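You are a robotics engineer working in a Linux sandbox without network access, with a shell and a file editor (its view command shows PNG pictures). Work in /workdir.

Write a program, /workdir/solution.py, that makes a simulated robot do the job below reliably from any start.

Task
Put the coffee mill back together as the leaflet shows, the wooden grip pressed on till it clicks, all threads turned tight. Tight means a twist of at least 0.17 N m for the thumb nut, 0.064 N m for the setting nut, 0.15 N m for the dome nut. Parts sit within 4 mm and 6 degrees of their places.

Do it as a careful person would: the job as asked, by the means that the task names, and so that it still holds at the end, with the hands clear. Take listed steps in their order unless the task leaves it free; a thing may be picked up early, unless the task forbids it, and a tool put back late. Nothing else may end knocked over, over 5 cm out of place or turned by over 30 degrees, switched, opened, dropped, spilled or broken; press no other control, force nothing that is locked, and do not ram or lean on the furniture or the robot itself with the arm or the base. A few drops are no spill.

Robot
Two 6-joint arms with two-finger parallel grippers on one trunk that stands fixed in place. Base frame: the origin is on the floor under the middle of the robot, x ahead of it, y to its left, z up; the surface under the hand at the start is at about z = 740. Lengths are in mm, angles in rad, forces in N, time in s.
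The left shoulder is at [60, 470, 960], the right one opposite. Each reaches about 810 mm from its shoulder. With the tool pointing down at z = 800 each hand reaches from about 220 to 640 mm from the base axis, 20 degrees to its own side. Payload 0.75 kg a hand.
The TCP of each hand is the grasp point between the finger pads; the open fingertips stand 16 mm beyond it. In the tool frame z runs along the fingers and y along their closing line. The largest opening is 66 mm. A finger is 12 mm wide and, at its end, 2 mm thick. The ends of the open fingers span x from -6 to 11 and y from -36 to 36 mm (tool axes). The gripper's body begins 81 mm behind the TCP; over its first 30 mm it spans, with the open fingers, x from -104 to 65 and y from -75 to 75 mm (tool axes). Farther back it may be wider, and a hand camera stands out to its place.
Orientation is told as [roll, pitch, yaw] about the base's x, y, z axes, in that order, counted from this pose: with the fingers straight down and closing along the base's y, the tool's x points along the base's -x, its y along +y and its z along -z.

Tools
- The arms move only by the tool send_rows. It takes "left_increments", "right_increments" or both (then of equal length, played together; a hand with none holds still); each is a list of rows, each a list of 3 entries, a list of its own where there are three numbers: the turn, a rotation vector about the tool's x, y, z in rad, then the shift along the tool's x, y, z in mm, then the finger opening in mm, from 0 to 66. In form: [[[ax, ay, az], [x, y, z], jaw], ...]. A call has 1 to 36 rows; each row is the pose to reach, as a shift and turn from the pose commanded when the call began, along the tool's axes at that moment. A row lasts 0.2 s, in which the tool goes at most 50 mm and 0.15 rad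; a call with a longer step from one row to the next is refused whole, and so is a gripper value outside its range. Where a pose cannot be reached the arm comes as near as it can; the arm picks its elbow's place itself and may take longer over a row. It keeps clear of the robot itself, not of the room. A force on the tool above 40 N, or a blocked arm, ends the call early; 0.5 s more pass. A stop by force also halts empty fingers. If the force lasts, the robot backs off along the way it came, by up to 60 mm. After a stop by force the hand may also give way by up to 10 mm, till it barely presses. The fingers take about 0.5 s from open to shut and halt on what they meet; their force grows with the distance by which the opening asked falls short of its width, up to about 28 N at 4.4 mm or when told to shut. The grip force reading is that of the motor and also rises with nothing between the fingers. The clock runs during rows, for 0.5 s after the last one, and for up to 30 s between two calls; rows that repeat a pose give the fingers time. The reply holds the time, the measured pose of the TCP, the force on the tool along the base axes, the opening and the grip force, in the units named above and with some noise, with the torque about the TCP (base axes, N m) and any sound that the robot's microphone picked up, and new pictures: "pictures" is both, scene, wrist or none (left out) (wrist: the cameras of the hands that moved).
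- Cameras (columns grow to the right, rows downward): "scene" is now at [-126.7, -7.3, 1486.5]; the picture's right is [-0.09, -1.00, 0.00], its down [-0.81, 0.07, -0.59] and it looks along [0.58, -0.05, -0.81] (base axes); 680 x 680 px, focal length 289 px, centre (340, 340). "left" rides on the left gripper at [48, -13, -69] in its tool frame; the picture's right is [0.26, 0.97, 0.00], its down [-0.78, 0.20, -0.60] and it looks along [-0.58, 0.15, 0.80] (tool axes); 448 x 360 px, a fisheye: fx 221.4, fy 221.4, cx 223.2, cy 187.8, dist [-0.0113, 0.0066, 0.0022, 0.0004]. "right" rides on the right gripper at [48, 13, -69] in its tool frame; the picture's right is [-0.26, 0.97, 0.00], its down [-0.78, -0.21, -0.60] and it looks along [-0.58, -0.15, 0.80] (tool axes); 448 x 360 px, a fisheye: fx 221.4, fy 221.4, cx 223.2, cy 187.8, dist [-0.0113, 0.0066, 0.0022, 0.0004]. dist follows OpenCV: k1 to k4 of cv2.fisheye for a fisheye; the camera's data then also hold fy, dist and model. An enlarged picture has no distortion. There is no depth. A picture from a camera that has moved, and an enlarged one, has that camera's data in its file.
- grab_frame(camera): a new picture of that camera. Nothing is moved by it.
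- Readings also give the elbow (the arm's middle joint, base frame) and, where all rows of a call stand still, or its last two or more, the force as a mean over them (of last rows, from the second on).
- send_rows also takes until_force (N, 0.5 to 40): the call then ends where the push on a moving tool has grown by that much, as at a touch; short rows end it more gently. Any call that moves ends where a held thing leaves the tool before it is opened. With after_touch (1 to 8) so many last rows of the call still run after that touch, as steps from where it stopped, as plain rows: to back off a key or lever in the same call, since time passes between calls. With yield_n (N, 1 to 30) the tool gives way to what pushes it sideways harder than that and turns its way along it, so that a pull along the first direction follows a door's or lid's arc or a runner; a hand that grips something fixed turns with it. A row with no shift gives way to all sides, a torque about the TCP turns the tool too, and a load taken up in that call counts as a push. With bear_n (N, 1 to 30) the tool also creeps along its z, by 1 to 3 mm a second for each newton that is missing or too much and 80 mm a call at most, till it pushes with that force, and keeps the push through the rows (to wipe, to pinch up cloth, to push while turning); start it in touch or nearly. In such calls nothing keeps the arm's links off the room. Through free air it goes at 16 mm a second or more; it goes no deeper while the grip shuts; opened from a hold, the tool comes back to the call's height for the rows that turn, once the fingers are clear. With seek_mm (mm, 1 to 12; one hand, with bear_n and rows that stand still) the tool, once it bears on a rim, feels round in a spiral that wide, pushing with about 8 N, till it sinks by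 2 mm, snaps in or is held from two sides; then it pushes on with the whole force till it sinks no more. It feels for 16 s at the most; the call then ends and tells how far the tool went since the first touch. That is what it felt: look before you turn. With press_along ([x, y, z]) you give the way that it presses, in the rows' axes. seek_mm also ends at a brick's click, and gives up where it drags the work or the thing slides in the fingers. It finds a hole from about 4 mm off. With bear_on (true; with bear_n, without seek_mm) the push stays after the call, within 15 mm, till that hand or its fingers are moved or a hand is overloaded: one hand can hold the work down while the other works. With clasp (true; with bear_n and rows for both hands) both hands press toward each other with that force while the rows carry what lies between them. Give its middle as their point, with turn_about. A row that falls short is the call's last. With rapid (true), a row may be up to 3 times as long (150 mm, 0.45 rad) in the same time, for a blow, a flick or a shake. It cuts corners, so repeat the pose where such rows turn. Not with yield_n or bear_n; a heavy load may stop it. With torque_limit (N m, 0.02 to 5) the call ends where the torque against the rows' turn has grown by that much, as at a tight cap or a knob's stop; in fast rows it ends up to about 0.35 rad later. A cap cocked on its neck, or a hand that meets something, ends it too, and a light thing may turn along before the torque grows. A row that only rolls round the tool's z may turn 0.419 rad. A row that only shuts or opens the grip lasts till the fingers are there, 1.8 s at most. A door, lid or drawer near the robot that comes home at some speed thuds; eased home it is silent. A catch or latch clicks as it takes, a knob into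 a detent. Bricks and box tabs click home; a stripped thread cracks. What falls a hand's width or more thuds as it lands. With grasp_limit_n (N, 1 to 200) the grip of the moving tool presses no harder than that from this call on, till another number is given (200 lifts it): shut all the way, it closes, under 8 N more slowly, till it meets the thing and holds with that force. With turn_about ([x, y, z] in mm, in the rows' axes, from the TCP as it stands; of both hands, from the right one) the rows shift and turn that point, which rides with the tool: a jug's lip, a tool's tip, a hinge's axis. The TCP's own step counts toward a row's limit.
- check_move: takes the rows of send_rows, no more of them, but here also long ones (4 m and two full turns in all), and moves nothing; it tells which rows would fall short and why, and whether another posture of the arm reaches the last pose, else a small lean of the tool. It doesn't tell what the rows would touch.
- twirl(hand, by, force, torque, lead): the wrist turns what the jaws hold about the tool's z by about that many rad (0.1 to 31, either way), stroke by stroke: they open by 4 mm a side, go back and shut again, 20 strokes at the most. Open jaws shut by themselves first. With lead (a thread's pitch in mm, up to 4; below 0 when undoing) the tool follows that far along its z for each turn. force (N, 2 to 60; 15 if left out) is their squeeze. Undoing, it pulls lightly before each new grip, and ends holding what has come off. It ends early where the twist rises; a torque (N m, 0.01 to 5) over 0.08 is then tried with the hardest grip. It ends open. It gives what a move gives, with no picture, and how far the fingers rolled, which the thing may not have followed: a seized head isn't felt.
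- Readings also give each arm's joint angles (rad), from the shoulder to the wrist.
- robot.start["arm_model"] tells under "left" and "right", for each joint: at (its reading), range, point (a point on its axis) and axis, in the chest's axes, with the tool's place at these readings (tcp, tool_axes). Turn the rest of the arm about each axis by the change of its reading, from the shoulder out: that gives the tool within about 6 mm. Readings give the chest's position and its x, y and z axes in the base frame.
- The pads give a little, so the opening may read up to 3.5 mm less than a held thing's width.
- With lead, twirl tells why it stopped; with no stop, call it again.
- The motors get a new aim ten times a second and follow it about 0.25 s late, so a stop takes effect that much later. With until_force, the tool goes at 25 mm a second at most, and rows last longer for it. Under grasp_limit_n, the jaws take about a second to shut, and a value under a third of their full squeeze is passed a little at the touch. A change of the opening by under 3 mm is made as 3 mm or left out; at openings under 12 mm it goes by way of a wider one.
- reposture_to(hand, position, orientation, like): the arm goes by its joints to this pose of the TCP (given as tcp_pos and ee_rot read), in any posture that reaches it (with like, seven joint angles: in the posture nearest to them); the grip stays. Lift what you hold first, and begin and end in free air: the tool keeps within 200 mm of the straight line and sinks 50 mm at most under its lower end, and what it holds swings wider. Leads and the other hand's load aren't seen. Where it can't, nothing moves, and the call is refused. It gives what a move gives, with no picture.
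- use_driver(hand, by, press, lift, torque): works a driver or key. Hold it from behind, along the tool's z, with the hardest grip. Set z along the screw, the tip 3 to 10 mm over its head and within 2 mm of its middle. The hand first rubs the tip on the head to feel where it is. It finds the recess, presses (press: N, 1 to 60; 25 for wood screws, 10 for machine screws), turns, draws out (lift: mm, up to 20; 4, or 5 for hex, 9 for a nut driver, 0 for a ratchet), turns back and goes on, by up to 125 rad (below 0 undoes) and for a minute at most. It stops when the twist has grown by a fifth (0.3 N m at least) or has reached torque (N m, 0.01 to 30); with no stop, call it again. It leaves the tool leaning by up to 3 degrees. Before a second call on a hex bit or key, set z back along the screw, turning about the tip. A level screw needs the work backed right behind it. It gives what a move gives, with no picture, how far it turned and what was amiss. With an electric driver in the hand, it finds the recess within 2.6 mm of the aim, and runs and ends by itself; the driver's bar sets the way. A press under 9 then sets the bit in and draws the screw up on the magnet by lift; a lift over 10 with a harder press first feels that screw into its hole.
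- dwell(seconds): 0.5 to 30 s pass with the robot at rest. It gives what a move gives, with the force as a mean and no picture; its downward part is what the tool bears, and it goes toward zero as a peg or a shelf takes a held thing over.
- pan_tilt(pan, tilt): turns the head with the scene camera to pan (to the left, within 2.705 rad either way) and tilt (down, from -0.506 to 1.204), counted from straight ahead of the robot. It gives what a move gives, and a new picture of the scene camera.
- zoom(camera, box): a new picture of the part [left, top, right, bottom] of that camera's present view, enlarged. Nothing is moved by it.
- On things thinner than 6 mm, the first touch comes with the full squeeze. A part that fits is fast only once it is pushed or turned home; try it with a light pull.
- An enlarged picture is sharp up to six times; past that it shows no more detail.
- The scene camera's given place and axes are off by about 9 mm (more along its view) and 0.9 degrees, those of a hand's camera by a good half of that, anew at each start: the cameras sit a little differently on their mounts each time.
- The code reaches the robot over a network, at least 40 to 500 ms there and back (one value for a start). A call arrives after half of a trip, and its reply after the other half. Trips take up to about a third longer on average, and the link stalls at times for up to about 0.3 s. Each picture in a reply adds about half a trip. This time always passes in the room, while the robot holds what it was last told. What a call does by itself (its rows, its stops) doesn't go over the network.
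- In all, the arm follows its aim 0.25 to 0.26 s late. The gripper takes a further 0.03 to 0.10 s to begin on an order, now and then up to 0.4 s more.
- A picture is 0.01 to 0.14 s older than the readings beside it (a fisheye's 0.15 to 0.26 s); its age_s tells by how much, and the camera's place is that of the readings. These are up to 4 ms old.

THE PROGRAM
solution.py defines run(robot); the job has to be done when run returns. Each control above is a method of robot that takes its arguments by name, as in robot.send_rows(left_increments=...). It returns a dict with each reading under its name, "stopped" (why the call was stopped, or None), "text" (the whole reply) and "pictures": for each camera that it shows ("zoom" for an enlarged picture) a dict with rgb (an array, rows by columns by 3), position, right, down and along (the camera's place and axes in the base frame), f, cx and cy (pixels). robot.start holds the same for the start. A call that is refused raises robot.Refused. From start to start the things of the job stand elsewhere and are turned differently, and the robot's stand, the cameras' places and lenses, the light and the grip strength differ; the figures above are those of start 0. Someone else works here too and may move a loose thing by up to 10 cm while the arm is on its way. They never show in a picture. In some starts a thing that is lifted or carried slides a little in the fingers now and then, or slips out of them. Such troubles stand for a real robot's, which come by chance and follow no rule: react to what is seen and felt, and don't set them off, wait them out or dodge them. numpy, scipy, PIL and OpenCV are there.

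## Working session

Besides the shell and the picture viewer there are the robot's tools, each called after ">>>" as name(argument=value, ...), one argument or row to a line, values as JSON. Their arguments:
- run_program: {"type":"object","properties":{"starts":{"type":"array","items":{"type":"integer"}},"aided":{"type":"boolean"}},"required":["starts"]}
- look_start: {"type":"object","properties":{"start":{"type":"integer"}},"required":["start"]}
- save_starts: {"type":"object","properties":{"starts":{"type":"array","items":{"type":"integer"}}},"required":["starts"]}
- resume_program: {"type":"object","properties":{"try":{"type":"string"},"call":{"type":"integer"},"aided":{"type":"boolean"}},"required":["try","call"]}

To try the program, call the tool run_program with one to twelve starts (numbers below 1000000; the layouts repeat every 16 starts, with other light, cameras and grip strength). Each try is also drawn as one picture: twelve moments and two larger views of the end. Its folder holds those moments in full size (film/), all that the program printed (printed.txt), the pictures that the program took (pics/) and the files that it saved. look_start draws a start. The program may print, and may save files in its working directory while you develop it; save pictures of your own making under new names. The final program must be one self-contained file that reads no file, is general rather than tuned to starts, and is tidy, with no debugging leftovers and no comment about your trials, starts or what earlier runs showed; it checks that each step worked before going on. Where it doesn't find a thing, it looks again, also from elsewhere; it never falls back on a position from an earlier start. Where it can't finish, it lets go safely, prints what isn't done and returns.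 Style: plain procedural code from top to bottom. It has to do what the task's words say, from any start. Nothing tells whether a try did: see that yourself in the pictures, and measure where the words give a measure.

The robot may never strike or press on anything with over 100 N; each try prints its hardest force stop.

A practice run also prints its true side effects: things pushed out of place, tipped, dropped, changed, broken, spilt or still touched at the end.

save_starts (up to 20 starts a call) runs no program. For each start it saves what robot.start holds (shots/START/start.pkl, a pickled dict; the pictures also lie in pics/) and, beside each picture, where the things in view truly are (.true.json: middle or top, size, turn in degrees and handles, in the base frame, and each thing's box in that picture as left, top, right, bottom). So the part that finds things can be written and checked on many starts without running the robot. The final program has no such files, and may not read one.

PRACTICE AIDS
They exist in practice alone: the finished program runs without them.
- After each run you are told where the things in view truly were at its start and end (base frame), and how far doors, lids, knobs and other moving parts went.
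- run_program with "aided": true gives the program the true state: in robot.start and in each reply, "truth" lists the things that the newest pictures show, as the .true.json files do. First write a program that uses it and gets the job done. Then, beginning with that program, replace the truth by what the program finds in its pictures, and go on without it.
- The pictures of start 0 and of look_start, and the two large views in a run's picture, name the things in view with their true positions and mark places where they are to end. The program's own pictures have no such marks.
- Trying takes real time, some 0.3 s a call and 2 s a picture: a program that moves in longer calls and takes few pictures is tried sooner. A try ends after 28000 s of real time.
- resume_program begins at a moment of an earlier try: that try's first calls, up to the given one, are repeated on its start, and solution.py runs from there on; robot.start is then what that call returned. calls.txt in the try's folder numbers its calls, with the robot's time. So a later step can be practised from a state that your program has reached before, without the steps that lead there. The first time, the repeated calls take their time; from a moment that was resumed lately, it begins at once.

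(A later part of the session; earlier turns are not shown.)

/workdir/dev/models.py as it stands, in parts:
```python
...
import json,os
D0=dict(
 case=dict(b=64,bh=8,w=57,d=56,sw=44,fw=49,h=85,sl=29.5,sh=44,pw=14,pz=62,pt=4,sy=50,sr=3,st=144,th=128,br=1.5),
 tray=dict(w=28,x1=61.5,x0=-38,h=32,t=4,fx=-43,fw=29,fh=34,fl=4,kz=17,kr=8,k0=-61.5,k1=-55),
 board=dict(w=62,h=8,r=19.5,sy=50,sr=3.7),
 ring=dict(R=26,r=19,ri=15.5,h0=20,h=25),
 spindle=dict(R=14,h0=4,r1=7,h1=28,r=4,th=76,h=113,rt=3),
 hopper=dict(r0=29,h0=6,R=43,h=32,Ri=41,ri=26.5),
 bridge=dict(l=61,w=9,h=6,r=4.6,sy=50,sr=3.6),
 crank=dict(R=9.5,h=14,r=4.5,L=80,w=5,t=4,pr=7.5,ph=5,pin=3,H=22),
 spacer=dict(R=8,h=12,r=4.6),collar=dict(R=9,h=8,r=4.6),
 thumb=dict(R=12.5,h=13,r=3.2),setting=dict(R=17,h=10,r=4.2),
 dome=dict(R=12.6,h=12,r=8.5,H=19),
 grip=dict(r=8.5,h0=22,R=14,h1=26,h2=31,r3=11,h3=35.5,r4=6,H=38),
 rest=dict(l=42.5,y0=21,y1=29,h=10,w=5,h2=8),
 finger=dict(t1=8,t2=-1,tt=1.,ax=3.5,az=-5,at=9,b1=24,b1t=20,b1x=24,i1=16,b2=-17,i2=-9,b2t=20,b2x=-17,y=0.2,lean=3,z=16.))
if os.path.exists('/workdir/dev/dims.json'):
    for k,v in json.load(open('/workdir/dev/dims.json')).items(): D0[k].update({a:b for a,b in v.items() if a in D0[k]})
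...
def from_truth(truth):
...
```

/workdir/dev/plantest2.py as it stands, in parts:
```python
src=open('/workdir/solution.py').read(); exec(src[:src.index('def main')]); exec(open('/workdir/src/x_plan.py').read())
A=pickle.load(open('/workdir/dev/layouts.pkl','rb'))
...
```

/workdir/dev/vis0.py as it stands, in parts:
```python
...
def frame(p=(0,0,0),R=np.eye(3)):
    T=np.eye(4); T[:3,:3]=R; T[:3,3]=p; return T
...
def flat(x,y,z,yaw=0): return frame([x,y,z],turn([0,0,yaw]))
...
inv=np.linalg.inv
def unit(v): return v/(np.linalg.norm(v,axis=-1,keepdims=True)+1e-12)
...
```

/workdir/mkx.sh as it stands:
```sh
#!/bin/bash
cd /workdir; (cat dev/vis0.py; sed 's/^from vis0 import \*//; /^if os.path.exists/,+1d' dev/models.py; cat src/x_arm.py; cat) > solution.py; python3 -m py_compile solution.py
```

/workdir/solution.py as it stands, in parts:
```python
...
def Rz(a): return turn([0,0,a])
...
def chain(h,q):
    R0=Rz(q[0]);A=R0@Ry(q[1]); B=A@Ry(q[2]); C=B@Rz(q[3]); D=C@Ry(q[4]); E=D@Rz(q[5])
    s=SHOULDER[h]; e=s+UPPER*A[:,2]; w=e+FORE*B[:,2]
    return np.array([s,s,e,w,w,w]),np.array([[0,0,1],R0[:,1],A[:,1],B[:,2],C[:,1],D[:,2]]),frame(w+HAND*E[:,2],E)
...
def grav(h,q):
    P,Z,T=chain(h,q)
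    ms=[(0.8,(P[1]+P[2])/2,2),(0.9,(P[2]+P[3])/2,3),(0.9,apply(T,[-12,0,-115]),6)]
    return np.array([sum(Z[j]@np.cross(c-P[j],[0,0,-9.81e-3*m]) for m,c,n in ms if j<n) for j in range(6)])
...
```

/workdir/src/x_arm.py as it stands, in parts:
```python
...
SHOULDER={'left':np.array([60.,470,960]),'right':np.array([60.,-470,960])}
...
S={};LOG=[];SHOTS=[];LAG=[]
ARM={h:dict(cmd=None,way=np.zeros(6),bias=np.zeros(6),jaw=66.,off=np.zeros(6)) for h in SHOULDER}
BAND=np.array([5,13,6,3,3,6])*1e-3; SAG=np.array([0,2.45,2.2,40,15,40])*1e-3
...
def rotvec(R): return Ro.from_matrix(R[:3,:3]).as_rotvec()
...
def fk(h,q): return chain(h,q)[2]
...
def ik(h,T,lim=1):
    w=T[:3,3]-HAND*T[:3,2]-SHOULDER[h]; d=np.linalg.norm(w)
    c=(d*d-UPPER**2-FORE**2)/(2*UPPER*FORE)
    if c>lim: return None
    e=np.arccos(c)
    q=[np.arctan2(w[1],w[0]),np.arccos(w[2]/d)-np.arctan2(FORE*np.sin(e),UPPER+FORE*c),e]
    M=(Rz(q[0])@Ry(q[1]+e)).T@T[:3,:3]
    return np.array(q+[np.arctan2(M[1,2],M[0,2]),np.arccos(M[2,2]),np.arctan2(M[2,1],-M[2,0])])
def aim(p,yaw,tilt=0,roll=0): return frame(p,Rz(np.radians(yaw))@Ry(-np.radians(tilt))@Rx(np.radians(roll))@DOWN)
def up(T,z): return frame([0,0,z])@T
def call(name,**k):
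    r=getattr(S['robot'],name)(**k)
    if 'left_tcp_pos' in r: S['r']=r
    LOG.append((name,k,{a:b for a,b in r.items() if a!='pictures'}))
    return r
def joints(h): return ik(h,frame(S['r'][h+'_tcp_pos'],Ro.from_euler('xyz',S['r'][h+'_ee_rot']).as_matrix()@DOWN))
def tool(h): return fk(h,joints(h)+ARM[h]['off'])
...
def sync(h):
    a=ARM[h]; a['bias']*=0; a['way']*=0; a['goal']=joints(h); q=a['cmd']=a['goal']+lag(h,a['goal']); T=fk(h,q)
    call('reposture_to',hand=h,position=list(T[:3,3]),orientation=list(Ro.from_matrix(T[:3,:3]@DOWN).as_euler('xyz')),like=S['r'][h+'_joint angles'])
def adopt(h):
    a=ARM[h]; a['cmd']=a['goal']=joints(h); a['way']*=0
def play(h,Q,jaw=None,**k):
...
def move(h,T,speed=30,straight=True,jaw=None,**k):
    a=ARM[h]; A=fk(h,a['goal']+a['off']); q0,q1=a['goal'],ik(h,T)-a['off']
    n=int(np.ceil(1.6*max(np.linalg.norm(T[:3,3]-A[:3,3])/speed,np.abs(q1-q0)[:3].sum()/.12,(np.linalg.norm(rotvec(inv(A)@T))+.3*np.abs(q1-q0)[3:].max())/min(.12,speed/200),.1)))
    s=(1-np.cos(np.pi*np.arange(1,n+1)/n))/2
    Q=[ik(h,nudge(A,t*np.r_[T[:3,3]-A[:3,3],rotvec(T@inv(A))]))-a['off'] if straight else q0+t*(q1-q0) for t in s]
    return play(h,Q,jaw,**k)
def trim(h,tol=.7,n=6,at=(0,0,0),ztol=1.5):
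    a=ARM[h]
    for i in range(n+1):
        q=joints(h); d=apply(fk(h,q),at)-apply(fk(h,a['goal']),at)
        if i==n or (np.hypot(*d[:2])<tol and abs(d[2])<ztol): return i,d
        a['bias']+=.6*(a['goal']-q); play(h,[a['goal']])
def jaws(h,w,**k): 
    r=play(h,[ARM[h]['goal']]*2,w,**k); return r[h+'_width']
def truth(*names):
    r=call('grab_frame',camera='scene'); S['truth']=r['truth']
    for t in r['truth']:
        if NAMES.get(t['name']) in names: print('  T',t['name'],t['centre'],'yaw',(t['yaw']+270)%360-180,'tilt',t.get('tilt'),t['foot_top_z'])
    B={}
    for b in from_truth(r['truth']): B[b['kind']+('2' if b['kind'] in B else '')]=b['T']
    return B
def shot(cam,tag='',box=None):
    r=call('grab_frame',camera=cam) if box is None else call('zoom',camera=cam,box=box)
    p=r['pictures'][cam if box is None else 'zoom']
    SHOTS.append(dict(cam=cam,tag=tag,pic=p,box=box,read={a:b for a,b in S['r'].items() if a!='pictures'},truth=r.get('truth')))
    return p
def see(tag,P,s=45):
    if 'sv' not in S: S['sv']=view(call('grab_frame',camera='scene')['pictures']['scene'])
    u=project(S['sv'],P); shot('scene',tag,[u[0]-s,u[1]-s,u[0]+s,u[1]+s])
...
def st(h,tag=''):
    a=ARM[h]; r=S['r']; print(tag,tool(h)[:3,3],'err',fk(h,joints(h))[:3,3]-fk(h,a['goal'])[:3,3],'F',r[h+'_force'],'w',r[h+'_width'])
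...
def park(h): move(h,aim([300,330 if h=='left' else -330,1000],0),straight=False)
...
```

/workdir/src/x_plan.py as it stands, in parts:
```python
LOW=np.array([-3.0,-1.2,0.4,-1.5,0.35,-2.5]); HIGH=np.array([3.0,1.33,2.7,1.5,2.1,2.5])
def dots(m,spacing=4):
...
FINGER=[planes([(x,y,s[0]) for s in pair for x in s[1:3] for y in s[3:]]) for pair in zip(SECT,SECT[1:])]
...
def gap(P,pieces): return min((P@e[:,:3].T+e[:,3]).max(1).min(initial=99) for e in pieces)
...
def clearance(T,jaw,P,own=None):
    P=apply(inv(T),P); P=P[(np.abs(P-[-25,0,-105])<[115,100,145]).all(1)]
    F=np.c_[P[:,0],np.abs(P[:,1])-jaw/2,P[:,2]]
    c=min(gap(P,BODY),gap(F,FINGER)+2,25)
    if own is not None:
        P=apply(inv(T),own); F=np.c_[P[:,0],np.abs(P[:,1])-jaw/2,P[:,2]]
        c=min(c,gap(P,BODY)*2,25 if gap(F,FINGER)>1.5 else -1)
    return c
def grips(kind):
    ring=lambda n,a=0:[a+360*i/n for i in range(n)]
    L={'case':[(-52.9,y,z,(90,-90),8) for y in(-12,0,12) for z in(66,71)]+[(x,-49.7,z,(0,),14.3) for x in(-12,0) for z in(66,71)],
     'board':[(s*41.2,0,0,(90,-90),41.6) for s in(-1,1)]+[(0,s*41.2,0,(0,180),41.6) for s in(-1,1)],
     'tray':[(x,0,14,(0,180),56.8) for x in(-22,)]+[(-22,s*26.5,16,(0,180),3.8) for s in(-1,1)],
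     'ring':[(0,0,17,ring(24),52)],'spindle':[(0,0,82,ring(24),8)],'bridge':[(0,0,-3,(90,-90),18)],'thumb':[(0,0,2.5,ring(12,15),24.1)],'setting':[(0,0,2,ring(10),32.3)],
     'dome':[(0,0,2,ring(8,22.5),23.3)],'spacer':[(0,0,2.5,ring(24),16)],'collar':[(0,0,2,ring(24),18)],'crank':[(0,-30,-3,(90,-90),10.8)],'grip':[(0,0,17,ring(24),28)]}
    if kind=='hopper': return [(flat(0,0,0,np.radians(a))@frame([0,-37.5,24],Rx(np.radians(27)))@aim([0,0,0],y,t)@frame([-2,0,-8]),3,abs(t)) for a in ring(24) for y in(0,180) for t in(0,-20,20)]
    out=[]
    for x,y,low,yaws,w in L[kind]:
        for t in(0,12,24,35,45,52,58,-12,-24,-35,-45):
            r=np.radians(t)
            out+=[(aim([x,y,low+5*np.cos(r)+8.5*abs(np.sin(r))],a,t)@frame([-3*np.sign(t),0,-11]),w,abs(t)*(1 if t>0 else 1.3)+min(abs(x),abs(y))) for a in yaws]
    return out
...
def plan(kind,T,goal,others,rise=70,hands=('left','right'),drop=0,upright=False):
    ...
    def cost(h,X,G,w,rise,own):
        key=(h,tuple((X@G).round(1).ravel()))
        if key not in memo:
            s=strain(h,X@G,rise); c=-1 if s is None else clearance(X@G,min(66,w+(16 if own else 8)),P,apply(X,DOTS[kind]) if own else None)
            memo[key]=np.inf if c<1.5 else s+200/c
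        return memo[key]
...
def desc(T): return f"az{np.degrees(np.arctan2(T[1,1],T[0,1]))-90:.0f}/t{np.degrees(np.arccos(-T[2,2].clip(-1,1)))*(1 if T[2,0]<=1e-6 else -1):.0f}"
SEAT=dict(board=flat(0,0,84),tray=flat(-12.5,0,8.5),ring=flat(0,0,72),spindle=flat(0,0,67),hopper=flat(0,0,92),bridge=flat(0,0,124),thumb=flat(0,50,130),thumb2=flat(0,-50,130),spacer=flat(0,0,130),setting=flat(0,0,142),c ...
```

```bash
cd /workdir && python3 - <<'E'
s=open('src/x_plan.py').read()
s=s.replace("(s*41.2,0,0,","(s*41.2,0,1.5,").replace("(0,s*41.2,0,","(0,s*41.2,1.5,").replace("w+(16 if own else 8)","w+(14 if own else 8)").replace("gap(F,FINGER)>1.5","gap(F,FINGER)>.8").replace("1.33,2.7","1.37,2.7").replace("35,45,52,58,-12,-24,-35,-45","35,43,50,56,-12,-24,-35,-43,-50")
s+='''
def others(B,name): return [(n.strip('2'),t) for n,t in B.items() if n!=name]
def over(h,T,z=990,**k):
    A=tool(h)
    if A[2,3]<z-30:
        for r in(0,15,30,50):
            X=frame(np.r_[unit(SHOULDER[h][:2]-A[:2,3])*r,z-A[2,3]])@A
            if ik(h,X,.95) is not None: break
        move(h,X,straight=False)
    for r in(0,15,30,50):
        X=frame(np.r_[unit(SHOULDER[h][:2]-T[:2,3])*r,max(0,z-T[2,3])])@T
        if ik(h,X,.95) is not None: break
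    move(h,X,straight=False,**k); move(h,T,straight=False,**k)
def pick(h,T,w):
    over(h,up(T,50),jaw=min(66,w+14)); move(h,up(T,22),12); print('trim',trim(h,1.)); move(h,T,6); st(h,'at'); print('w',jaws(h,0)); shot(h,'got')
    move(h,up(T,40),8)
def release(h,w,rise=60):
    a=ARM[h]; a['goal']=joints(h); a['bias']*=0; a['way']*=0; play(h,[a['goal']]*2); jaws(h,min(66,w+10)); st(h,'open')
    T=tool(h); move(h,up(T,15),5); move(h,up(T,rise),15); sync(h)
def extra(): print('   ',[l for l in S['r']['text'].split('\\n') if not l.startswith(('left_','right_','chest','head','left joints','right joints'))])
def seek(h,n=8,mm=5):
    C=fk(h,ARM[h]['cmd'])
    call('send_rows',**{h+'_increments':[[[0,0,0],[0,0,0],ARM[h]['jaw']]]*5},bear_n=n,seek_mm=mm,press_along=list(-C[2,:3])); extra(); adopt(h); ARM[h]['bias']*=0; st(h,'seek')
def bring(name,goal,rise,**k):
    kind=name.strip('2'); B=truth(); c,h,G,w,E=plan(kind,B[name],goal,others(B,name),**k); print('==',name,h,round(c),desc(B[name]@G),desc(E@G))
    pick(h,B[name]@G,w); return h,G,w,E
def near(kind,P):
    truth(kind); return min([b['T'] for b in from_truth(S['truth']) if b['kind']==kind],key=lambda T:np.linalg.norm(T[:3,3]-P))
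def hover(h,kind,G,E,z):
    over(h,up(E@G,z+25),z=max(990,(E@G)[2,3]+z+25),speed=20); trim(h,1); X=near(kind,E[:3,3]); shot(h,'hov'); shot(h,'hovz',[150,90,300,240])
    d=(tool(h)@inv(G))[:3,3]-X[:3,3]; d[2]=0; print('held off',d)
    T=frame(d)@E@G; move(h,up(T,z+3),6); print('trim',trim(h,.5,8)); truth(kind); return T
'''
open('src/x_plan.py','w').write(s)
E
sed -i 's#cat src/x_arm.py;#cat src/x_arm.py src/x_plan.py;#' mkx.sh
python3 - <<'E'
import re
s=open('/workdir/dev/models.py').read()
i=s.index('D0=dict('); j=s.index('if os.path.exists')
s=s[:i]+'''D0=dict(
 case=dict(b=64.3,bh=8.5,w=56.8,d=56.8,sw=42.5,fw=48.9,h=84,sl=30.2,sh=45.8,pw=17.3,pz=67,pt=6,sy=50,sr=3,st=144,th=128,br=1.5),
 tray=dict(w=28.4,x1=61.4,x0=-38.7,h=31.3,t=3.8,fx=-45.5,fw=28.8,fh=33.3,fl=3.7,kz=17.7,kr=7.8,k0=-62.6,k1=-55.5),
 board=dict(w=62,h=8,r=20.9,sy=50,sr=3.9),
 ring=dict(R=26,r=20.1,ri=15.3,h0=20,h=25),
 spindle=dict(R=14,h0=7,r1=7.1,h1=28,r=4,th=76,h=113,rt=3),
 hopper=dict(r0=30.4,h0=7,R=43.1,h=31.7,Ri=39.9,ri=27.3),
 bridge=dict(l=61,w=9,h=6,r=4.5,sy=50,sr=3.75),
 crank=dict(R=9.6,h=14,r=4.4,L=80,w=5.4,t=5.2,pr=7.9,ph=5.3,pin=3.1,H=22),
 spacer=dict(R=8,h=12,r=4.5),collar=dict(R=9,h=8,r=4.5),
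 thumb=dict(R=12.5,h=13,r=3.3),setting=dict(R=17,h=10,r=4.3),
 dome=dict(R=12.6,h=11,r=9.5,H=19.3),
 grip=dict(r=9,h0=21,R=14,h1=23.2,h2=31.7,r3=13,h3=33.5,r4=9,H=37),
 rest=dict(l=42.4,y0=21,y1=29,h=10,w=5.8,h2=4),
 finger=dict(t1=9,t2=-1.3,tt=1.16,ax=1.47,az=-4.56,at=9,b1=25.4,b1t=25.1,b1x=18.4,i1=12.3,b2=-20.2,i2=-10,b2t=24.4,b2x=-20.7,y=0,lean=5.2,z=15.74))
'''+s[j:]
open('/workdir/dev/models.py','w').write(s)
E
./mkx.sh <<'E'
def main():
    park('left'); park('right'); call('pan_tilt',pan=-0.06,tilt=0.87)
    h,G,w,E=bring('case',flat(262,0,740,np.pi/2),70); st(h); print(trim(h,3,3,ztol=4),ARM[h]['bias']*1000); truth('case')
    move(h,up(fk(h,ARM[h]['goal']+ARM[h]['off']),40),10); truth('case')
    move(h,up(frame([40,0,0])@E@G,80),15); st(h); move(h,up(E@G,60),10); trim(h,2,3); move(h,up(E@G,20),10); trim(h,2,3); print(ARM[h]['bias']*1000);truth('case')
    move(h,up(E@G,-12),5); st(h); truth('case'); release(h,w,90); truth('case'); over(h,aim([300,-330,1000],0))
    C=truth()['case']; print('call',len(LOG))
    h,G,w,E=bring('board',C@SEAT['board'],70); truth('board')
    T=hover(h,'board',G,E,60); print('call',len(LOG))
    move(h,up(T,48),3); st(h,'down'); truth('board'); see('b',C[:3,3]+[0,0,100],60)
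    if tool(h)[2,3]-T[2,3]>54: seek(h); truth('board','case')
    see('b',C[:3,3]+[0,0,100],60); see('rest',[643,123,740],30)
E
```

```text
(no output)
```

>>> run_program(
  starts=[9],
  aided=true,
)

```text
start 9: the program crashed; ended at 82 s after 47 calls; force stops 0; side effects: none; picture: runs/011_start9/film.png
truly, at the start (base frame, mm): mill case middle [648.0, -47.0, 812.0], turned -96.0 degrees; grounds tray middle [482.0, 36.0, 757.0], turned -108.0 degrees; top board middle [643.0, 123.0, 754.0], turned -80.0 degrees; burr ring middle [573.0, -170.0, 752.0], turned -111.0 degrees; burr spindle middle [566.0, -247.0, 797.0], turned -126.0 degrees; red hopper middle [679.0, -197.0, 756.0], turned -91.0 degrees; iron bridge middle [411.0, -118.0, 753.0], turned -78.0 degrees; white spacer middle [441.0, 122.0, 746.0], turned -88.0 degrees; mill crank middle [358.0, -128.0, 761.0], turned -78.0 degrees; brass collar middle [517.0, -272.0, 744.0], turned -97.0 degrees; thumb nut middle [371.0, 39.0, 746.0], turned -59.0 degrees; thumb nut middle [438.0, 173.0, 746.0], turned -93.0 degrees; setting nut middle [540.0, 234.0, 745.0], turned -55.0 degrees; dome nut middle [446.0, -229.0, 749.0], turned -98.0 degrees; wooden grip middle [543.0, -333.0, 759.0], turned -68.0 degrees; red wound bobbin middle [390.0, -810.0, 746.0], turned -90.0 degrees
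truly, at the end (base frame, mm): mill case middle [646.0, -48.0, 812.0], turned -94.0 degrees; grounds tray middle [482.0, 36.0, 757.0], turned -108.0 degrees; top board middle [643.0, 123.0, 754.0], turned -80.0 degrees; burr ring middle [573.0, -170.0, 752.0], turned -111.0 degrees; burr spindle middle [566.0, -247.0, 797.0], turned -126.0 degrees; red hopper middle [679.0, -197.0, 756.0], turned -91.0 degrees; iron bridge middle [411.0, -118.0, 753.0], turned -78.0 degrees; white spacer middle [441.0, 122.0, 746.0], turned -88.0 degrees; mill crank middle [358.0, -128.0, 761.0], turned -78.0 degrees; brass collar middle [517.0, -272.0, 744.0], turned -97.0 degrees; thumb nut middle [371.0, 39.0, 746.0], turned -59.0 degrees; thumb nut middle [438.0, 173.0, 746.0], turned -93.0 degrees; setting nut middle [540.0, 234.0, 745.0], turned -55.0 degrees; dome nut middle [446.0, -229.0, 749.0], turned -98.0 degrees; wooden grip middle [543.0, -333.0, 759.0], turned -68.0 degrees; blue xylophone bar middle [445.0, 440.0, 745.0], turned -92.0 degrees
== case right 107 az84/t50 az-180/t50
trim (6, array([-1.4,  0.1, -1.9]))
at [595.7 -46.4 843. ] err [ 1.3  1.5 12.8] F [-2.8, -1.0, 1.3] w 22.0
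w 7.6
STOP stopped in row 7 (right hand): the held thing left the tool; the commanded pose is now the measured one
 [595.5 -46.8 870.7] err [0. 0. 0.] F [0.8, -0.1, -2.6] w 0.0
(0, array([0., 0., 0.])) [ -4.8 -14.5 -15.4 -21.   10.1   9.6]
  T mill case [646.0, -48.0, 812.0] yaw -4.0 tilt 0 [740.0, 884.0]
  T mill case [646.0, -48.0, 812.0] yaw -4.0 tilt 0 [740.0, 884.0]
 [313.4 -55.5 932. ] err [ 5.3 -2.3 22. ] F [1.6, 1.0, -1.1] w 0.0
[-4.9  5.3  7.7 -5.8  5.  -2.7]
  T mill case [646.0, -48.0, 812.0] yaw -4.0 tilt 0 [740.0, 884.0]
 [268.1 -53.3 824.9] err [-0.3 -0.3  6.8] F [-5.1, -4.8, 2.6] w 0.0
  T mill case [646.0, -48.0, 812.0] yaw -4.0 tilt 0 [740.0, 884.0]
open [268.9 -51.6 829.8] err [0.8 1.8 4.9] F [-0.2, 0.4, -2.5] w 17.9
  T mill case [646.0, -48.0, 812.0] yaw -4.0 tilt 0 [740.0, 884.0]
call 46
Traceback (most recent call last):
  File "solution.py", line 270, in run
    try: main()
         ~~~~^^
  File "solution.py", line 374, in main
    h,G,w,E=bring('board',C@SEAT['board'],70); truth('board')
            ~~~~~^^^^^^^^^^^^^^^^^^^^^^^^^^^^
  File "solution.py", line 359, in bring
    kind=name.strip('2'); B=truth(); c,h,G,w,E=plan(kind,B[name],goal,others(B,name),**k); print('==',name,h,round(c),desc(B[name]@G),desc(E@G))
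                                     ^^^^^^^^^
TypeError: cannot unpack non-iterable NoneType object
```

```bash
cd /workdir && ./mkx.sh <<'E'
def main():
    park('left'); park('right'); rng=np.random.default_rng(1); LAG.clear(); BAND[:]=0
    for h,s in(('left',1),('right',-1)):
        for T in(aim([270,0,960],-60*s),aim([450,200*s,940],0),aim([640,130*s,960],-20*s,45)):
            move(h,T,straight=False); q0=ARM[h]['goal'].copy()
            for i in range(7):
                d=rng.choice([-1,1],6)*rng.uniform(.03,.05,6)*[1,1.3,1,1,1,1]
                move(h,fk(h,q0-d*[1,.5,.5,1,1,1]+ARM[h]['off']),straight=False); move(h,fk(h,q0+d*[0,.5,.5,0,0,0]+ARM[h]['off']),[8,30][i%2],straight=False)
                if i<2:
                    for k in range(3): play(h,[ARM[h]['goal']+np.sign(d)*.002*i])
        park(h)
E
```

```text
(no output)
```

>>> run_program(
  starts=[9,0,1,2,3,4],
  aided=true,
)

```text
start 9: the program ran to its end; ended at 207 s after 132 calls; force stops 0; side effects: none; picture: runs/012_start9/film.png
truly, at the start (base frame, mm): mill case middle [648.0, -47.0, 812.0], turned -96.0 degrees; grounds tray middle [482.0, 36.0, 757.0], turned -108.0 degrees; top board middle [643.0, 123.0, 754.0], turned -80.0 degrees; burr ring middle [573.0, -170.0, 752.0], turned -111.0 degrees; burr spindle middle [566.0, -247.0, 797.0], turned -126.0 degrees; red hopper middle [679.0, -197.0, 756.0], turned -91.0 degrees; iron bridge middle [411.0, -118.0, 753.0], turned -78.0 degrees; white spacer middle [441.0, 122.0, 746.0], turned -88.0 degrees; mill crank middle [358.0, -128.0, 761.0], turned -78.0 degrees; brass collar middle [517.0, -272.0, 744.0], turned -97.0 degrees; thumb nut middle [371.0, 39.0, 746.0], turned -59.0 degrees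; thumb nut middle [438.0, 173.0, 746.0], turned -93.0 degrees; setting nut middle [540.0, 234.0, 745.0], turned -55.0 degrees; dome nut middle [446.0, -229.0, 749.0], turned -98.0 degrees; wooden grip middle [543.0, -333.0, 759.0], turned -68.0 degrees; red wound bobbin middle [390.0, -810.0, 746.0], turned -90.0 degrees
truly, at the end (base frame, mm): mill case middle [648.0, -47.0, 812.0], turned -96.0 degrees; grounds tray middle [482.0, 36.0, 757.0], turned -108.0 degrees; top board middle [643.0, 123.0, 754.0], turned -80.0 degrees; burr ring middle [573.0, -170.0, 752.0], turned -111.0 degrees; burr spindle middle [566.0, -247.0, 797.0], turned -126.0 degrees; red hopper middle [679.0, -197.0, 756.0], turned -91.0 degrees; iron bridge middle [411.0, -118.0, 753.0], turned -78.0 degrees; white spacer middle [441.0, 122.0, 746.0], turned -88.0 degrees; mill crank middle [358.0, -128.0, 761.0], turned -78.0 degrees; brass collar middle [517.0, -272.0, 744.0], turned -97.0 degrees; thumb nut middle [371.0, 39.0, 746.0], turned -59.0 degrees; thumb nut middle [438.0, 173.0, 746.0], turned -93.0 degrees; setting nut middle [540.0, 234.0, 745.0], turned -55.0 degrees; dome nut middle [446.0, -229.0, 749.0], turned -98.0 degrees; wooden grip middle [543.0, -333.0, 759.0], turned -68.0 degrees; blue xylophone bar middle [445.0, 440.0, 745.0], turned -92.0 degrees

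start 0: the program ran to its end; ended at 207 s after 132 calls; force stops 0; side effects: none; picture: runs/012_start0/film.png
truly, at the start (base frame, mm): mill case middle [587.0, -48.0, 812.0], turned -91.0 degrees; grounds tray middle [486.0, 79.0, 757.0], turned -75.0 degrees; top board middle [671.0, 154.0, 754.0], turned -108.0 degrees; burr ring middle [544.0, -182.0, 752.0], turned -63.0 degrees; burr spindle middle [472.0, -231.0, 797.0], turned -118.0 degrees; red hopper middle [645.0, -235.0, 756.0], turned -97.0 degrees; iron bridge middle [391.0, -112.0, 753.0], turned -98.0 degrees; white spacer middle [524.0, 191.0, 746.0], turned -58.0 degrees; mill crank middle [338.0, -104.0, 761.0], turned -98.0 degrees; brass collar middle [510.0, -338.0, 744.0], turned -81.0 degrees; thumb nut middle [385.0, 69.0, 746.0], turned -109.0 degrees; thumb nut middle [412.0, 189.0, 746.0], turned -99.0 degrees; setting nut middle [578.0, 271.0, 745.0], turned -91.0 degrees; dome nut middle [566.0, -308.0, 749.0], turned -69.0 degrees; wooden grip middle [619.0, -355.0, 759.0], turned -96.0 degrees; bridge rest middle [364.0, -108.0, 745.0], turned -98.0 degrees
truly, at the end (base frame, mm): mill case middle [587.0, -48.0, 812.0], turned -91.0 degrees; grounds tray middle [486.0, 79.0, 757.0], turned -75.0 degrees; top board middle [671.0, 154.0, 754.0], turned -108.0 degrees; burr ring middle [544.0, -182.0, 752.0], turned -63.0 degrees; burr spindle middle [472.0, -231.0, 797.0], turned -118.0 degrees; red hopper middle [645.0, -235.0, 756.0], turned -97.0 degrees; iron bridge middle [391.0, -112.0, 753.0], turned -98.0 degrees; white spacer middle [524.0, 191.0, 746.0], turned -58.0 degrees; mill crank middle [338.0, -104.0, 761.0], turned -98.0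 degrees; brass collar middle [510.0, -338.0, 744.0], turned -81.0 degrees; thumb nut middle [385.0, 69.0, 746.0], turned -109.0 degrees; thumb nut middle [412.0, 189.0, 746.0], turned -99.0 degrees; setting nut middle [578.0, 271.0, 745.0], turned -91.0 degrees; dome nut middle [566.0, -308.0, 749.0], turned -69.0 degrees; wooden grip middle [619.0, -355.0, 759.0], turned -96.0 degrees; blue xylophone bar middle [445.0, 440.0, 745.0], turned -92.0 degrees

start 1: the program ran to its end; ended at 205 s after 132 calls; force stops 0; side effects: none; picture: runs/012_start1/film.png
truly, at the start (base frame, mm): mill case middle [631.0, -57.0, 812.0], turned -97.0 degrees; grounds tray middle [433.0, 22.0, 757.0], turned -96.0 degrees; top board middle [702.0, 142.0, 754.0], turned -65.0 degrees; burr ring middle [531.0, -198.0, 752.0], turned -88.0 degrees; burr spindle middle [490.0, -138.0, 797.0], turned -92.0 degrees; red hopper middle [648.0, -217.0, 756.0], turned -101.0 degrees; iron bridge middle [417.0, -140.0, 753.0], turned -99.0 degrees; white spacer middle [492.0, 95.0, 746.0], turned -60.0 degrees; mill crank middle [364.0, -131.0, 761.0], turned -99.0 degrees; brass collar middle [462.0, -251.0, 744.0], turned -98.0 degrees; thumb nut middle [400.0, 142.0, 746.0], turned -90.0 degrees; thumb nut middle [506.0, 246.0, 746.0], turned -57.0 degrees; setting nut middle [610.0, 271.0, 745.0], turned -105.0 degrees; dome nut middle [552.0, -293.0, 749.0], turned -67.0 degrees; wooden grip middle [643.0, -317.0, 759.0], turned -92.0 degrees; bridge rest middle [391.0, -136.0, 745.0], turned -99.0 degrees
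truly, at the end (base frame, mm): mill case middle [631.0, -57.0, 812.0], turned -97.0 degrees; grounds tray middle [433.0, 22.0, 757.0], turned -96.0 degrees; top board middle [702.0, 142.0, 754.0], turned -65.0 degrees; burr ring middle [531.0, -198.0, 752.0], turned -88.0 degrees; burr spindle middle [490.0, -138.0, 797.0], turned -92.0 degrees; red hopper middle [648.0, -217.0, 756.0], turned -101.0 degrees; iron bridge middle [417.0, -140.0, 753.0], turned -99.0 degrees; white spacer middle [492.0, 95.0, 746.0], turned -60.0 degrees; mill crank middle [364.0, -131.0, 761.0], turned -99.0 degrees; brass collar middle [462.0, -251.0, 744.0], turned -98.0 degrees; thumb nut middle [400.0, 142.0, 746.0], turned -90.0 degrees; thumb nut middle [506.0, 246.0, 746.0], turned -57.0 degrees; setting nut middle [610.0, 271.0, 745.0], turned -105.0 degrees; dome nut middle [552.0, -293.0, 749.0], turned -67.0 degrees; wooden grip middle [643.0, -317.0, 759.0], turned -92.0 degrees; blue xylophone bar middle [445.0, 440.0, 745.0], turned -92.0 degrees

start 2: the program ran to its end; ended at 219 s after 132 calls; force stops 0; side effects: none; picture: runs/012_start2/film.png
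truly, at the start (base frame, mm): mill case middle [613.0, -54.0, 812.0], turned -96.0 degrees; grounds tray middle [397.0, 10.0, 757.0], turned -90.0 degrees; top board middle [652.0, 161.0, 754.0], turned -74.0 degrees; burr ring middle [575.0, -182.0, 752.0], turned -120.0 degrees; burr spindle middle [554.0, -264.0, 797.0], turned -82.0 degrees; red hopper middle [676.0, -207.0, 756.0], turned -84.0 degrees; iron bridge middle [498.0, -115.0, 753.0], turned -96.0 degrees; white spacer middle [551.0, 168.0, 746.0], turned -92.0 degrees; mill crank middle [444.0, -109.0, 761.0], turned -96.0 degrees; brass collar middle [466.0, -366.0, 744.0], turned -89.0 degrees; thumb nut middle [426.0, 77.0, 746.0], turned -59.0 degrees; thumb nut middle [331.0, 108.0, 746.0], turned -122.0 degrees; setting nut middle [552.0, 274.0, 745.0], turned -106.0 degrees; dome nut middle [445.0, -201.0, 749.0], turned -108.0 degrees; wooden grip middle [578.0, -352.0, 759.0], turned -110.0 degrees; bridge rest middle [471.0, -112.0, 745.0], turned -96.0 degrees
truly, at the end (base frame, mm): mill case middle [613.0, -54.0, 812.0], turned -96.0 degrees; grounds tray middle [397.0, 10.0, 757.0], turned -90.0 degrees; top board middle [652.0, 161.0, 754.0], turned -74.0 degrees; burr ring middle [575.0, -182.0, 752.0], turned -120.0 degrees; burr spindle middle [554.0, -264.0, 797.0], turned -82.0 degrees; red hopper middle [676.0, -207.0, 756.0], turned -84.0 degrees; iron bridge middle [498.0, -115.0, 753.0], turned -96.0 degrees; white spacer middle [551.0, 168.0, 746.0], turned -92.0 degrees; mill crank middle [444.0, -109.0, 761.0], turned -96.0 degrees; brass collar middle [466.0, -366.0, 744.0], turned -89.0 degrees; thumb nut middle [426.0, 77.0, 746.0], turned -59.0 degrees;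 thumb nut middle [331.0, 108.0, 746.0], turned -122.0 degrees; setting nut middle [552.0, 274.0, 745.0], turned -106.0 degrees; dome nut middle [445.0, -201.0, 749.0], turned -108.0 degrees; wooden grip middle [578.0, -352.0, 759.0], turned -110.0 degrees; blue xylophone bar middle [445.0, 440.0, 745.0], turned -92.0 degrees

start 3: the program ran to its end; ended at 263 s after 132 calls; force stops 0; side effects: none; picture: runs/012_start3/film.png
truly, at the start (base frame, mm): mill case middle [645.0, -58.0, 812.0], turned -100.0 degrees; grounds tray middle [484.0, 92.0, 757.0], turned -81.0 degrees; top board middle [660.0, 106.0, 754.0], turned -85.0 degrees; burr ring middle [574.0, -189.0, 752.0], turned -89.0 degrees; burr spindle middle [578.0, -248.0, 797.0], turned -74.0 degrees; red hopper middle [672.0, -227.0, 756.0], turned -94.0 degrees; iron bridge middle [492.0, -149.0, 753.0], turned -62.0 degrees; white spacer middle [524.0, 161.0, 746.0], turned -100.0 degrees; mill crank middle [444.0, -173.0, 761.0], turned -62.0 degrees; brass collar middle [414.0, -328.0, 744.0], turned -66.0 degrees; thumb nut middle [588.0, 244.0, 746.0], turned -98.0 degrees; thumb nut middle [429.0, 261.0, 746.0], turned -58.0 degrees; setting nut middle [526.0, 248.0, 745.0], turned -71.0 degrees; dome nut middle [568.0, -348.0, 749.0], turned -77.0 degrees; wooden grip middle [577.0, -299.0, 759.0], turned -69.0 degrees; bridge rest middle [468.0, -161.0, 745.0], turned -62.0 degrees
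truly, at the end (base frame, mm): mill case middle [645.0, -58.0, 812.0], turned -100.0 degrees; grounds tray middle [484.0, 92.0, 757.0], turned -81.0 degrees; top board middle [660.0, 106.0, 754.0], turned -85.0 degrees; burr ring middle [574.0, -189.0, 752.0], turned -89.0 degrees; burr spindle middle [578.0, -248.0, 797.0], turned -74.0 degrees; red hopper middle [672.0, -227.0, 756.0], turned -94.0 degrees; iron bridge middle [492.0, -149.0, 753.0], turned -62.0 degrees; white spacer middle [524.0, 161.0, 746.0], turned -100.0 degrees; mill crank middle [444.0, -173.0, 761.0], turned -62.0 degrees; brass collar middle [414.0, -328.0, 744.0], turned -66.0 degrees; thumb nut middle [588.0, 244.0, 746.0], turned -98.0 degrees; thumb nut middle [429.0, 261.0, 746.0], turned -58.0 degrees; setting nut middle [526.0, 248.0, 745.0], turned -71.0 degrees; dome nut middle [568.0, -348.0, 749.0], turned -77.0 degrees; wooden grip middle [577.0, -299.0, 759.0], turned -69.0 degrees; blue xylophone bar middle [445.0, 440.0, 745.0], turned -92.0 degrees

start 4: the program ran to its end; ended at 219 s after 132 calls; force stops 0; side effects: none; picture: runs/012_start4/film.png
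truly, at the start (base frame, mm): mill case middle [645.0, -56.0, 812.0], turned -79.0 degrees; grounds tray middle [451.0, 58.0, 757.0], turned -60.0 degrees; top board middle [705.0, 136.0, 754.0], turned -94.0 degrees; burr ring middle [482.0, -67.0, 752.0], turned -74.0 degrees; burr spindle middle [568.0, -271.0, 797.0], turned -84.0 degrees; red hopper middle [657.0, -211.0, 756.0], turned -65.0 degrees; iron bridge middle [448.0, -215.0, 753.0], turned -123.0 degrees; white spacer middle [502.0, 156.0, 746.0], turned -85.0 degrees; mill crank middle [402.0, -185.0, 761.0], turned -123.0 degrees; brass collar middle [465.0, -308.0, 744.0], turned -78.0 degrees; thumb nut middle [545.0, 232.0, 746.0], turned -67.0 degrees; thumb nut middle [446.0, 259.0, 746.0], turned -91.0 degrees; setting nut middle [595.0, 153.0, 745.0], turned -96.0 degrees; dome nut middle [627.0, -378.0, 749.0], turned -73.0 degrees; wooden grip middle [695.0, -347.0, 759.0], turned -81.0 degrees; bridge rest middle [425.0, -201.0, 745.0], turned -123.0 degrees
truly, at the end (base frame, mm): mill case middle [645.0, -56.0, 812.0], turned -79.0 degrees; grounds tray middle [451.0, 58.0, 757.0], turned -60.0 degrees; top board middle [705.0, 136.0, 754.0], turned -94.0 degrees; burr ring middle [482.0, -67.0, 752.0], turned -74.0 degrees; burr spindle middle [568.0, -271.0, 797.0], turned -84.0 degrees; red hopper middle [657.0, -211.0, 756.0], turned -65.0 degrees; iron bridge middle [448.0, -215.0, 753.0], turned -123.0 degrees; white spacer middle [502.0, 156.0, 746.0], turned -85.0 degrees; mill crank middle [402.0, -185.0, 761.0], turned -123.0 degrees; brass collar middle [465.0, -308.0, 744.0], turned -78.0 degrees; thumb nut middle [545.0, 232.0, 746.0], turned -67.0 degrees; thumb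 nut middle [446.0, 259.0, 746.0], turned -91.0 degrees; setting nut middle [595.0, 153.0, 745.0], turned -96.0 degrees; dome nut middle [627.0, -378.0, 749.0], turned -73.0 degrees; wooden grip middle [695.0, -347.0, 759.0], turned -81.0 degrees; blue xylophone bar middle [445.0, 440.0, 745.0], turned -92.0 degrees
```

```bash
cd /workdir && cat > dev/lagfit.py <<'E'
src=open('/workdir/solution.py').read(); exec(src[:src.index('def main')])
for s in[9,0,1,2,3,4]:
    SH,LG,LAG=pickle.load(open(f'/workdir/runs/012_start{s}/data.pkl','rb'))
    print(s,'reach',sum('out of reach' in r['text'] for n,k,r in LG))
    for h in('left','right'):
        L=[l for l in LAG if l[0]==h]; d=np.array([l[2]-l[1] for l in L]); e=np.array([l[3]-l[2] for l in L])*1000; g=np.array([grav(h,l[2]) for l in L]); o=''
        for j in range(6):
            m=(abs(d[:,j])>.008)&(abs(d).max(1)<.15); sg=np.sign(d[m,j])
            A=np.c_[sg,-g[m,j],sg*(g[m,j]-9),sg*0+1] if j==1 else np.c_[sg,-g[m,j]] if j==2 else np.c_[sg,sg*0+1]
            x=np.linalg.lstsq(A,e[m,j],rcond=None)[0]; o+=f' {x}±{(e[m,j]-A@x).std():.1f}'
        print(h[0],o)
    if s==0:
        for l in LAG[:14]+LAG[42:52]: print(((l[2]-l[1])*1000).round().astype(int),((l[3]-l[2])*1000).round().astype(int),grav(l[0],l[2])[1:5])
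E
python3 dev/lagfit.py
```

```text
9 reach 0
l  [4.8 0.3]±1.9 [14.   1.9  1.1 -5.5]±3.9 [6.6 2.4]±6.2 [ 2.  -0.5]±3.9 [ 2.1 -1.8]±4.8 [5.5 1.2]±3.7
r  [5.  0.2]±1.7 [14.6  3.5  0.7  9.9]±3.0 [8.2 2.9]±5.2 [2.4 0.1]±3.7 [ 1.6 -0.1]±4.4 [ 5.4 -0.5]±4.0
0 reach 0
l  [ 4.  -0.3]±1.9 [15.1  2.6  1.4 -0.4]±3.5 [7.9 2.5]±6.5 [3.1 0.8]±4.0 [ 2.4 -1.3]±5.5 [5.5 0.3]±3.3
r  [4.1 0.8]±1.8 [14.1  2.2  1.9 -1. ]±2.7 [7.7 3.1]±5.2 [3.  0.2]±2.9 [ 2.6 -0. ]±4.0 [ 3.9 -0. ]±2.6
[-618  816 -975   -4  159  418] [ -2  -7 -23  -3   3   7] [ 8.6  4.1 -0.   0.1]
[ 46  -1 -19 -47  35  44] [  1 -29 -24  -4   6   4] [8.6 4.1 0.  0.1]
[-42  27  17  38 -32 -33] [-6 -9 -3  6  0 -4] [ 8.7  4.1 -0.   0.1]
[-1  1 -1  2  1  0] [-5 -9 -2  4 -1 -4] [ 8.7  4.1 -0.   0.1]
[ 0  0  1  0 -1  2] [-5 -9 -3  4 -1 -6] [ 8.7  4.1 -0.   0.1]
[ 0  0  1  0 -1  0] [-5 -9 -3  4  0 -6] [ 8.7  4.1 -0.   0.1]
[ 28  11 -33 -32 -22 -40] [  4 -15  -8  -4 -11  -3] [8.8 4.1 0.  0.1]
[-29 -37  29  35  17  24] [ -3 -37  -1   2   5  11] [ 8.6  4.1 -0.   0.1]
[ 0  0 -1  1 12  9] [ -5 -39   2   2  -5   4] [ 8.6  4.1 -0.   0.1]
[-2 -3  2  0 -2  0] [ -6 -38   2   4   0   6] [ 8.6  4.1 -0.   0.1]
[-4 -1  1  8  0  5] [ -4 -39   3  -2   1   3] [ 8.6  4.1 -0.   0.1]
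[-26  25 -20  37  32 -34] [ -7  -3 -26   6   9 -10] [ 8.7  4.1 -0.1  0.1]
[ 24 -16  22 -38 -33  20] [  5 -38   2  -7  -3  11] [ 8.7  4.1 -0.   0.1]
[-33  15 -24  40  35 -34] [ -3  -7 -21   0   5  -4] [ 8.7  4.1 -0.1  0.1]
[  15  258 -289  275 -693  217] [  6  -9 -17   3 -13   6] [ 9.6  4.5 -0.1  0.6]
[38 22  6 54 36 39] [ 4 -7 -2 -1 -3 12] [ 9.6  4.5 -0.2  0.5]
[-27  -9 -43 -56 -40 -32] [ -5 -45  -1   5  -9  -2] [ 9.7  4.5 -0.1  0.6]
[ 0  0 -2  0  2  0] [ -4 -45   0   6 -11  -3] [ 9.7  4.5 -0.1  0.6]
[ 0 -2  3 -1 -4  0] [ -5 -43  -2   6  -7  -3] [ 9.6  4.5 -0.1  0.6]
[ 0  0 -1  0  1  0] [ -5 -43  -2   7  -8  -3] [ 9.6  4.5 -0.1  0.6]
[-49  -3   2 -27  33 -36] [  0 -43   2  -7  -7   0] [ 9.6  4.5 -0.1  0.6]
[ 41  21  29  31 -30  28] [  3 -12   4   2 -11   5] [ 9.7  4.5 -0.1  0.6]
[ 1  2  6  3 -6  4] [  5 -12   0   1  -7   3] [ 9.7  4.5 -0.1  0.6]
[ 0  1  3  4 -3  0] [  7 -12  -1  -1  -6   5] [ 9.7  4.5 -0.1  0.6]
1 reach 0
l  [ 3.7 -0.2]±2.0 [13.4  2.1  0.8 -3.1]±2.4 [9.1 2.7]±5.2 [ 1.9 -0.3]±3.1 [ 2.4 -1.2]±4.0 [4.2 0.9]±3.7
r  [3.1 0.3]±1.9 [14.5  2.   0.6 -4.1]±2.5 [6.2 2.9]±5.4 [ 3.7 -0.4]±2.6 [ 1.5 -0.4]±4.4 [ 4.9 -0.6]±3.6
2 reach 0
l  [5.4 0.1]±1.7 [14.6  2.7  0.5  1. ]±2.2 [7.  2.6]±4.5 [2.9 0.3]±3.2 [ 1.7 -1.2]±4.5 [5.7 0.3]±3.4
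r  [3.4 0.4]±1.9 [14.4  2.4  2.2  1. ]±1.9 [6.3 3.5]±4.3 [ 3.8 -0.5]±2.8 [1.7 1. ]±4.2 [5.2 0.2]±3.0
3 reach 0
l  [ 3.7 -0.1]±1.6 [14.8  1.9  1.1 -6.4]±2.5 [7.8 2.5]±4.2 [2.6 0.3]±3.2 [ 2.2 -1.5]±4.4 [6.3 0.5]±3.9
r  [4.7 0.5]±1.5 [14.7  3.1  1.7  6.2]±1.8 [5.7 3.3]±4.5 [3.4 0.3]±2.7 [2.5 0.8]±3.8 [ 5.5 -0.2]±3.3
4 reach 0
l  [4.4 0. ]±1.8 [14.5  2.6  1.6  0.7]±2.3 [7.3 2.4]±4.2 [ 3. -0.]±4.0 [ 1.7 -0.9]±4.1 [6.2 1. ]±4.7
r  [4.2 0.8]±1.4 [14.3  2.2  0.8 -2.6]±2.4 [7.8 2.8]±4.3 [ 2.7 -1.8]±3.0 [ 2.5 -0.3]±3.7 [3.8 0.4]±3.4
```

```bash
cd /workdir && cat > dev/lagfit2.py <<'E'
src=open('/workdir/solution.py').read(); exec(src[:src.index('def main')])
R=[];C=[];D=[];K=[]
for s in[9,0,1,2,3,4]:
    SH,LG,LAG=pickle.load(open(f'/workdir/runs/012_start{s}/data.pkl','rb'))
    for i,(h,q0,q,c,w) in enumerate(LAG):
        d=q-q0; g=grav(h,q)
        if abs(d).min()>.006 and abs(d).max()<.15:
            r=(c-q)*1000-np.sign(d)*[4.2,3+1.28*g[1],7.3,2.8,2.1,5.2]+g*[0,2.45,2.75,0,0,0]
            P,Z,T=chain(h,q); J=np.hstack([np.cross(Z,T[:3,3]-P)@Rz(q[0])/1000,Z@Rz(q[0])]); R.append(r); C.append(r@J); D.append(d*1000); K.append(g[4]>.4)
R,C,D,K=map(np.array,(R,C,D,K)); np.set_printoptions(precision=2)
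print(len(R),R.mean(0),R.std(0),C.std(0),C[K].std(0),R[K].mean(0)); print(np.corrcoef(R.T)); 
A=np.c_[np.sign(D),D/40]; x=np.linalg.lstsq(A,R,rcond=None)[0]; print(x.T,(R-A@x).std(0))
print(np.histogram(np.linalg.norm(C[:,3:],axis=1),range(15))[0],np.histogram(np.linalg.norm(C[:,:3],axis=1),np.arange(10)/2)[0])
E
python3 dev/lagfit2.py
```

```text
338 [ 0.11 -0.33 -0.02  0.07 -0.64  0.33] [1.85 2.87 5.27 3.27 4.45 3.64] [0.74 0.89 1.05 2.52 3.53 2.84] [0.67 0.98 1.21 3.05 3.25 3.21] [ 0.4  -0.53  0.03  0.62 -3.16 -0.02]
[[ 1.    0.06 -0.03 -0.42 -0.02  0.35]
 [ 0.06  1.   -0.82 -0.11  0.69 -0.02]
 [-0.03 -0.82  1.    0.1  -0.76  0.05]
 [-0.42 -0.11  0.1   1.   -0.13 -0.64]
 [-0.02  0.69 -0.76 -0.13  1.    0.02]
 [ 0.35 -0.02  0.05 -0.64  0.02  1.  ]]
[[ 2.99 -0.27 -0.09 -1.66  0.77  1.29 -3.43  0.36  0.3   1.26 -0.57 -1.74]
 [ 0.48  0.77 -2.57 -2.06  3.54 -0.85 -0.78 -2.06  3.9   2.28 -3.82  1.27]
 [-1.33 -3.15  4.98  1.86 -7.11  0.28  1.93  3.85 -7.28 -2.18  7.88 -0.4 ]
 [-2.11 -0.67  1.11  6.02  2.68 -2.41  2.64  1.27 -1.9  -6.57 -3.    2.56]
 [ 2.33  2.27 -2.34 -1.09  7.45 -0.7  -3.97 -3.07  4.39  1.17 -8.42  0.99]
 [ 1.11  0.52  0.45 -3.14 -0.14  5.11 -1.85 -1.12 -0.28  3.1   0.62 -6.53]] [1.63 2.48 4.32 2.81 3.69 3.2 ]
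[ 5 22 37 70 58 55 45 21 12  5  4  1  3  0] [ 11  85 112  74  28  16   7   2   1]
```

```bash
cd /workdir
./mkx.sh <<'E'
def main():
    park('left'); park('right'); BAND[:]=0; h='right'; np.set_printoptions(precision=2)
    for kick in(0,.01,.03,.1):
      for d in([.3,0,-.3],[0,.35,-.15]):
        T=aim([270,0,960],40); d=np.array(d)
        move(h,frame(-d*70)@T,straight=False); move(h,T,8); P=[]
        for i in range(1,15):
            q=ik(h,frame(d*i)@T)-ARM[h]['off']; play(h,[q+[0,0,0,0,0,kick],q]); X=tool(h); P.append(np.r_[X[:3,3]-T[:3,3]-d*i,rotvec(X@inv(T))*1000])
        P=np.array(P); print(kick,d,P.std(0),(P-P.mean(0))[:,0].round(1),(P-P.mean(0))[:,1].round(1))
E
```

```text
(no output)
```

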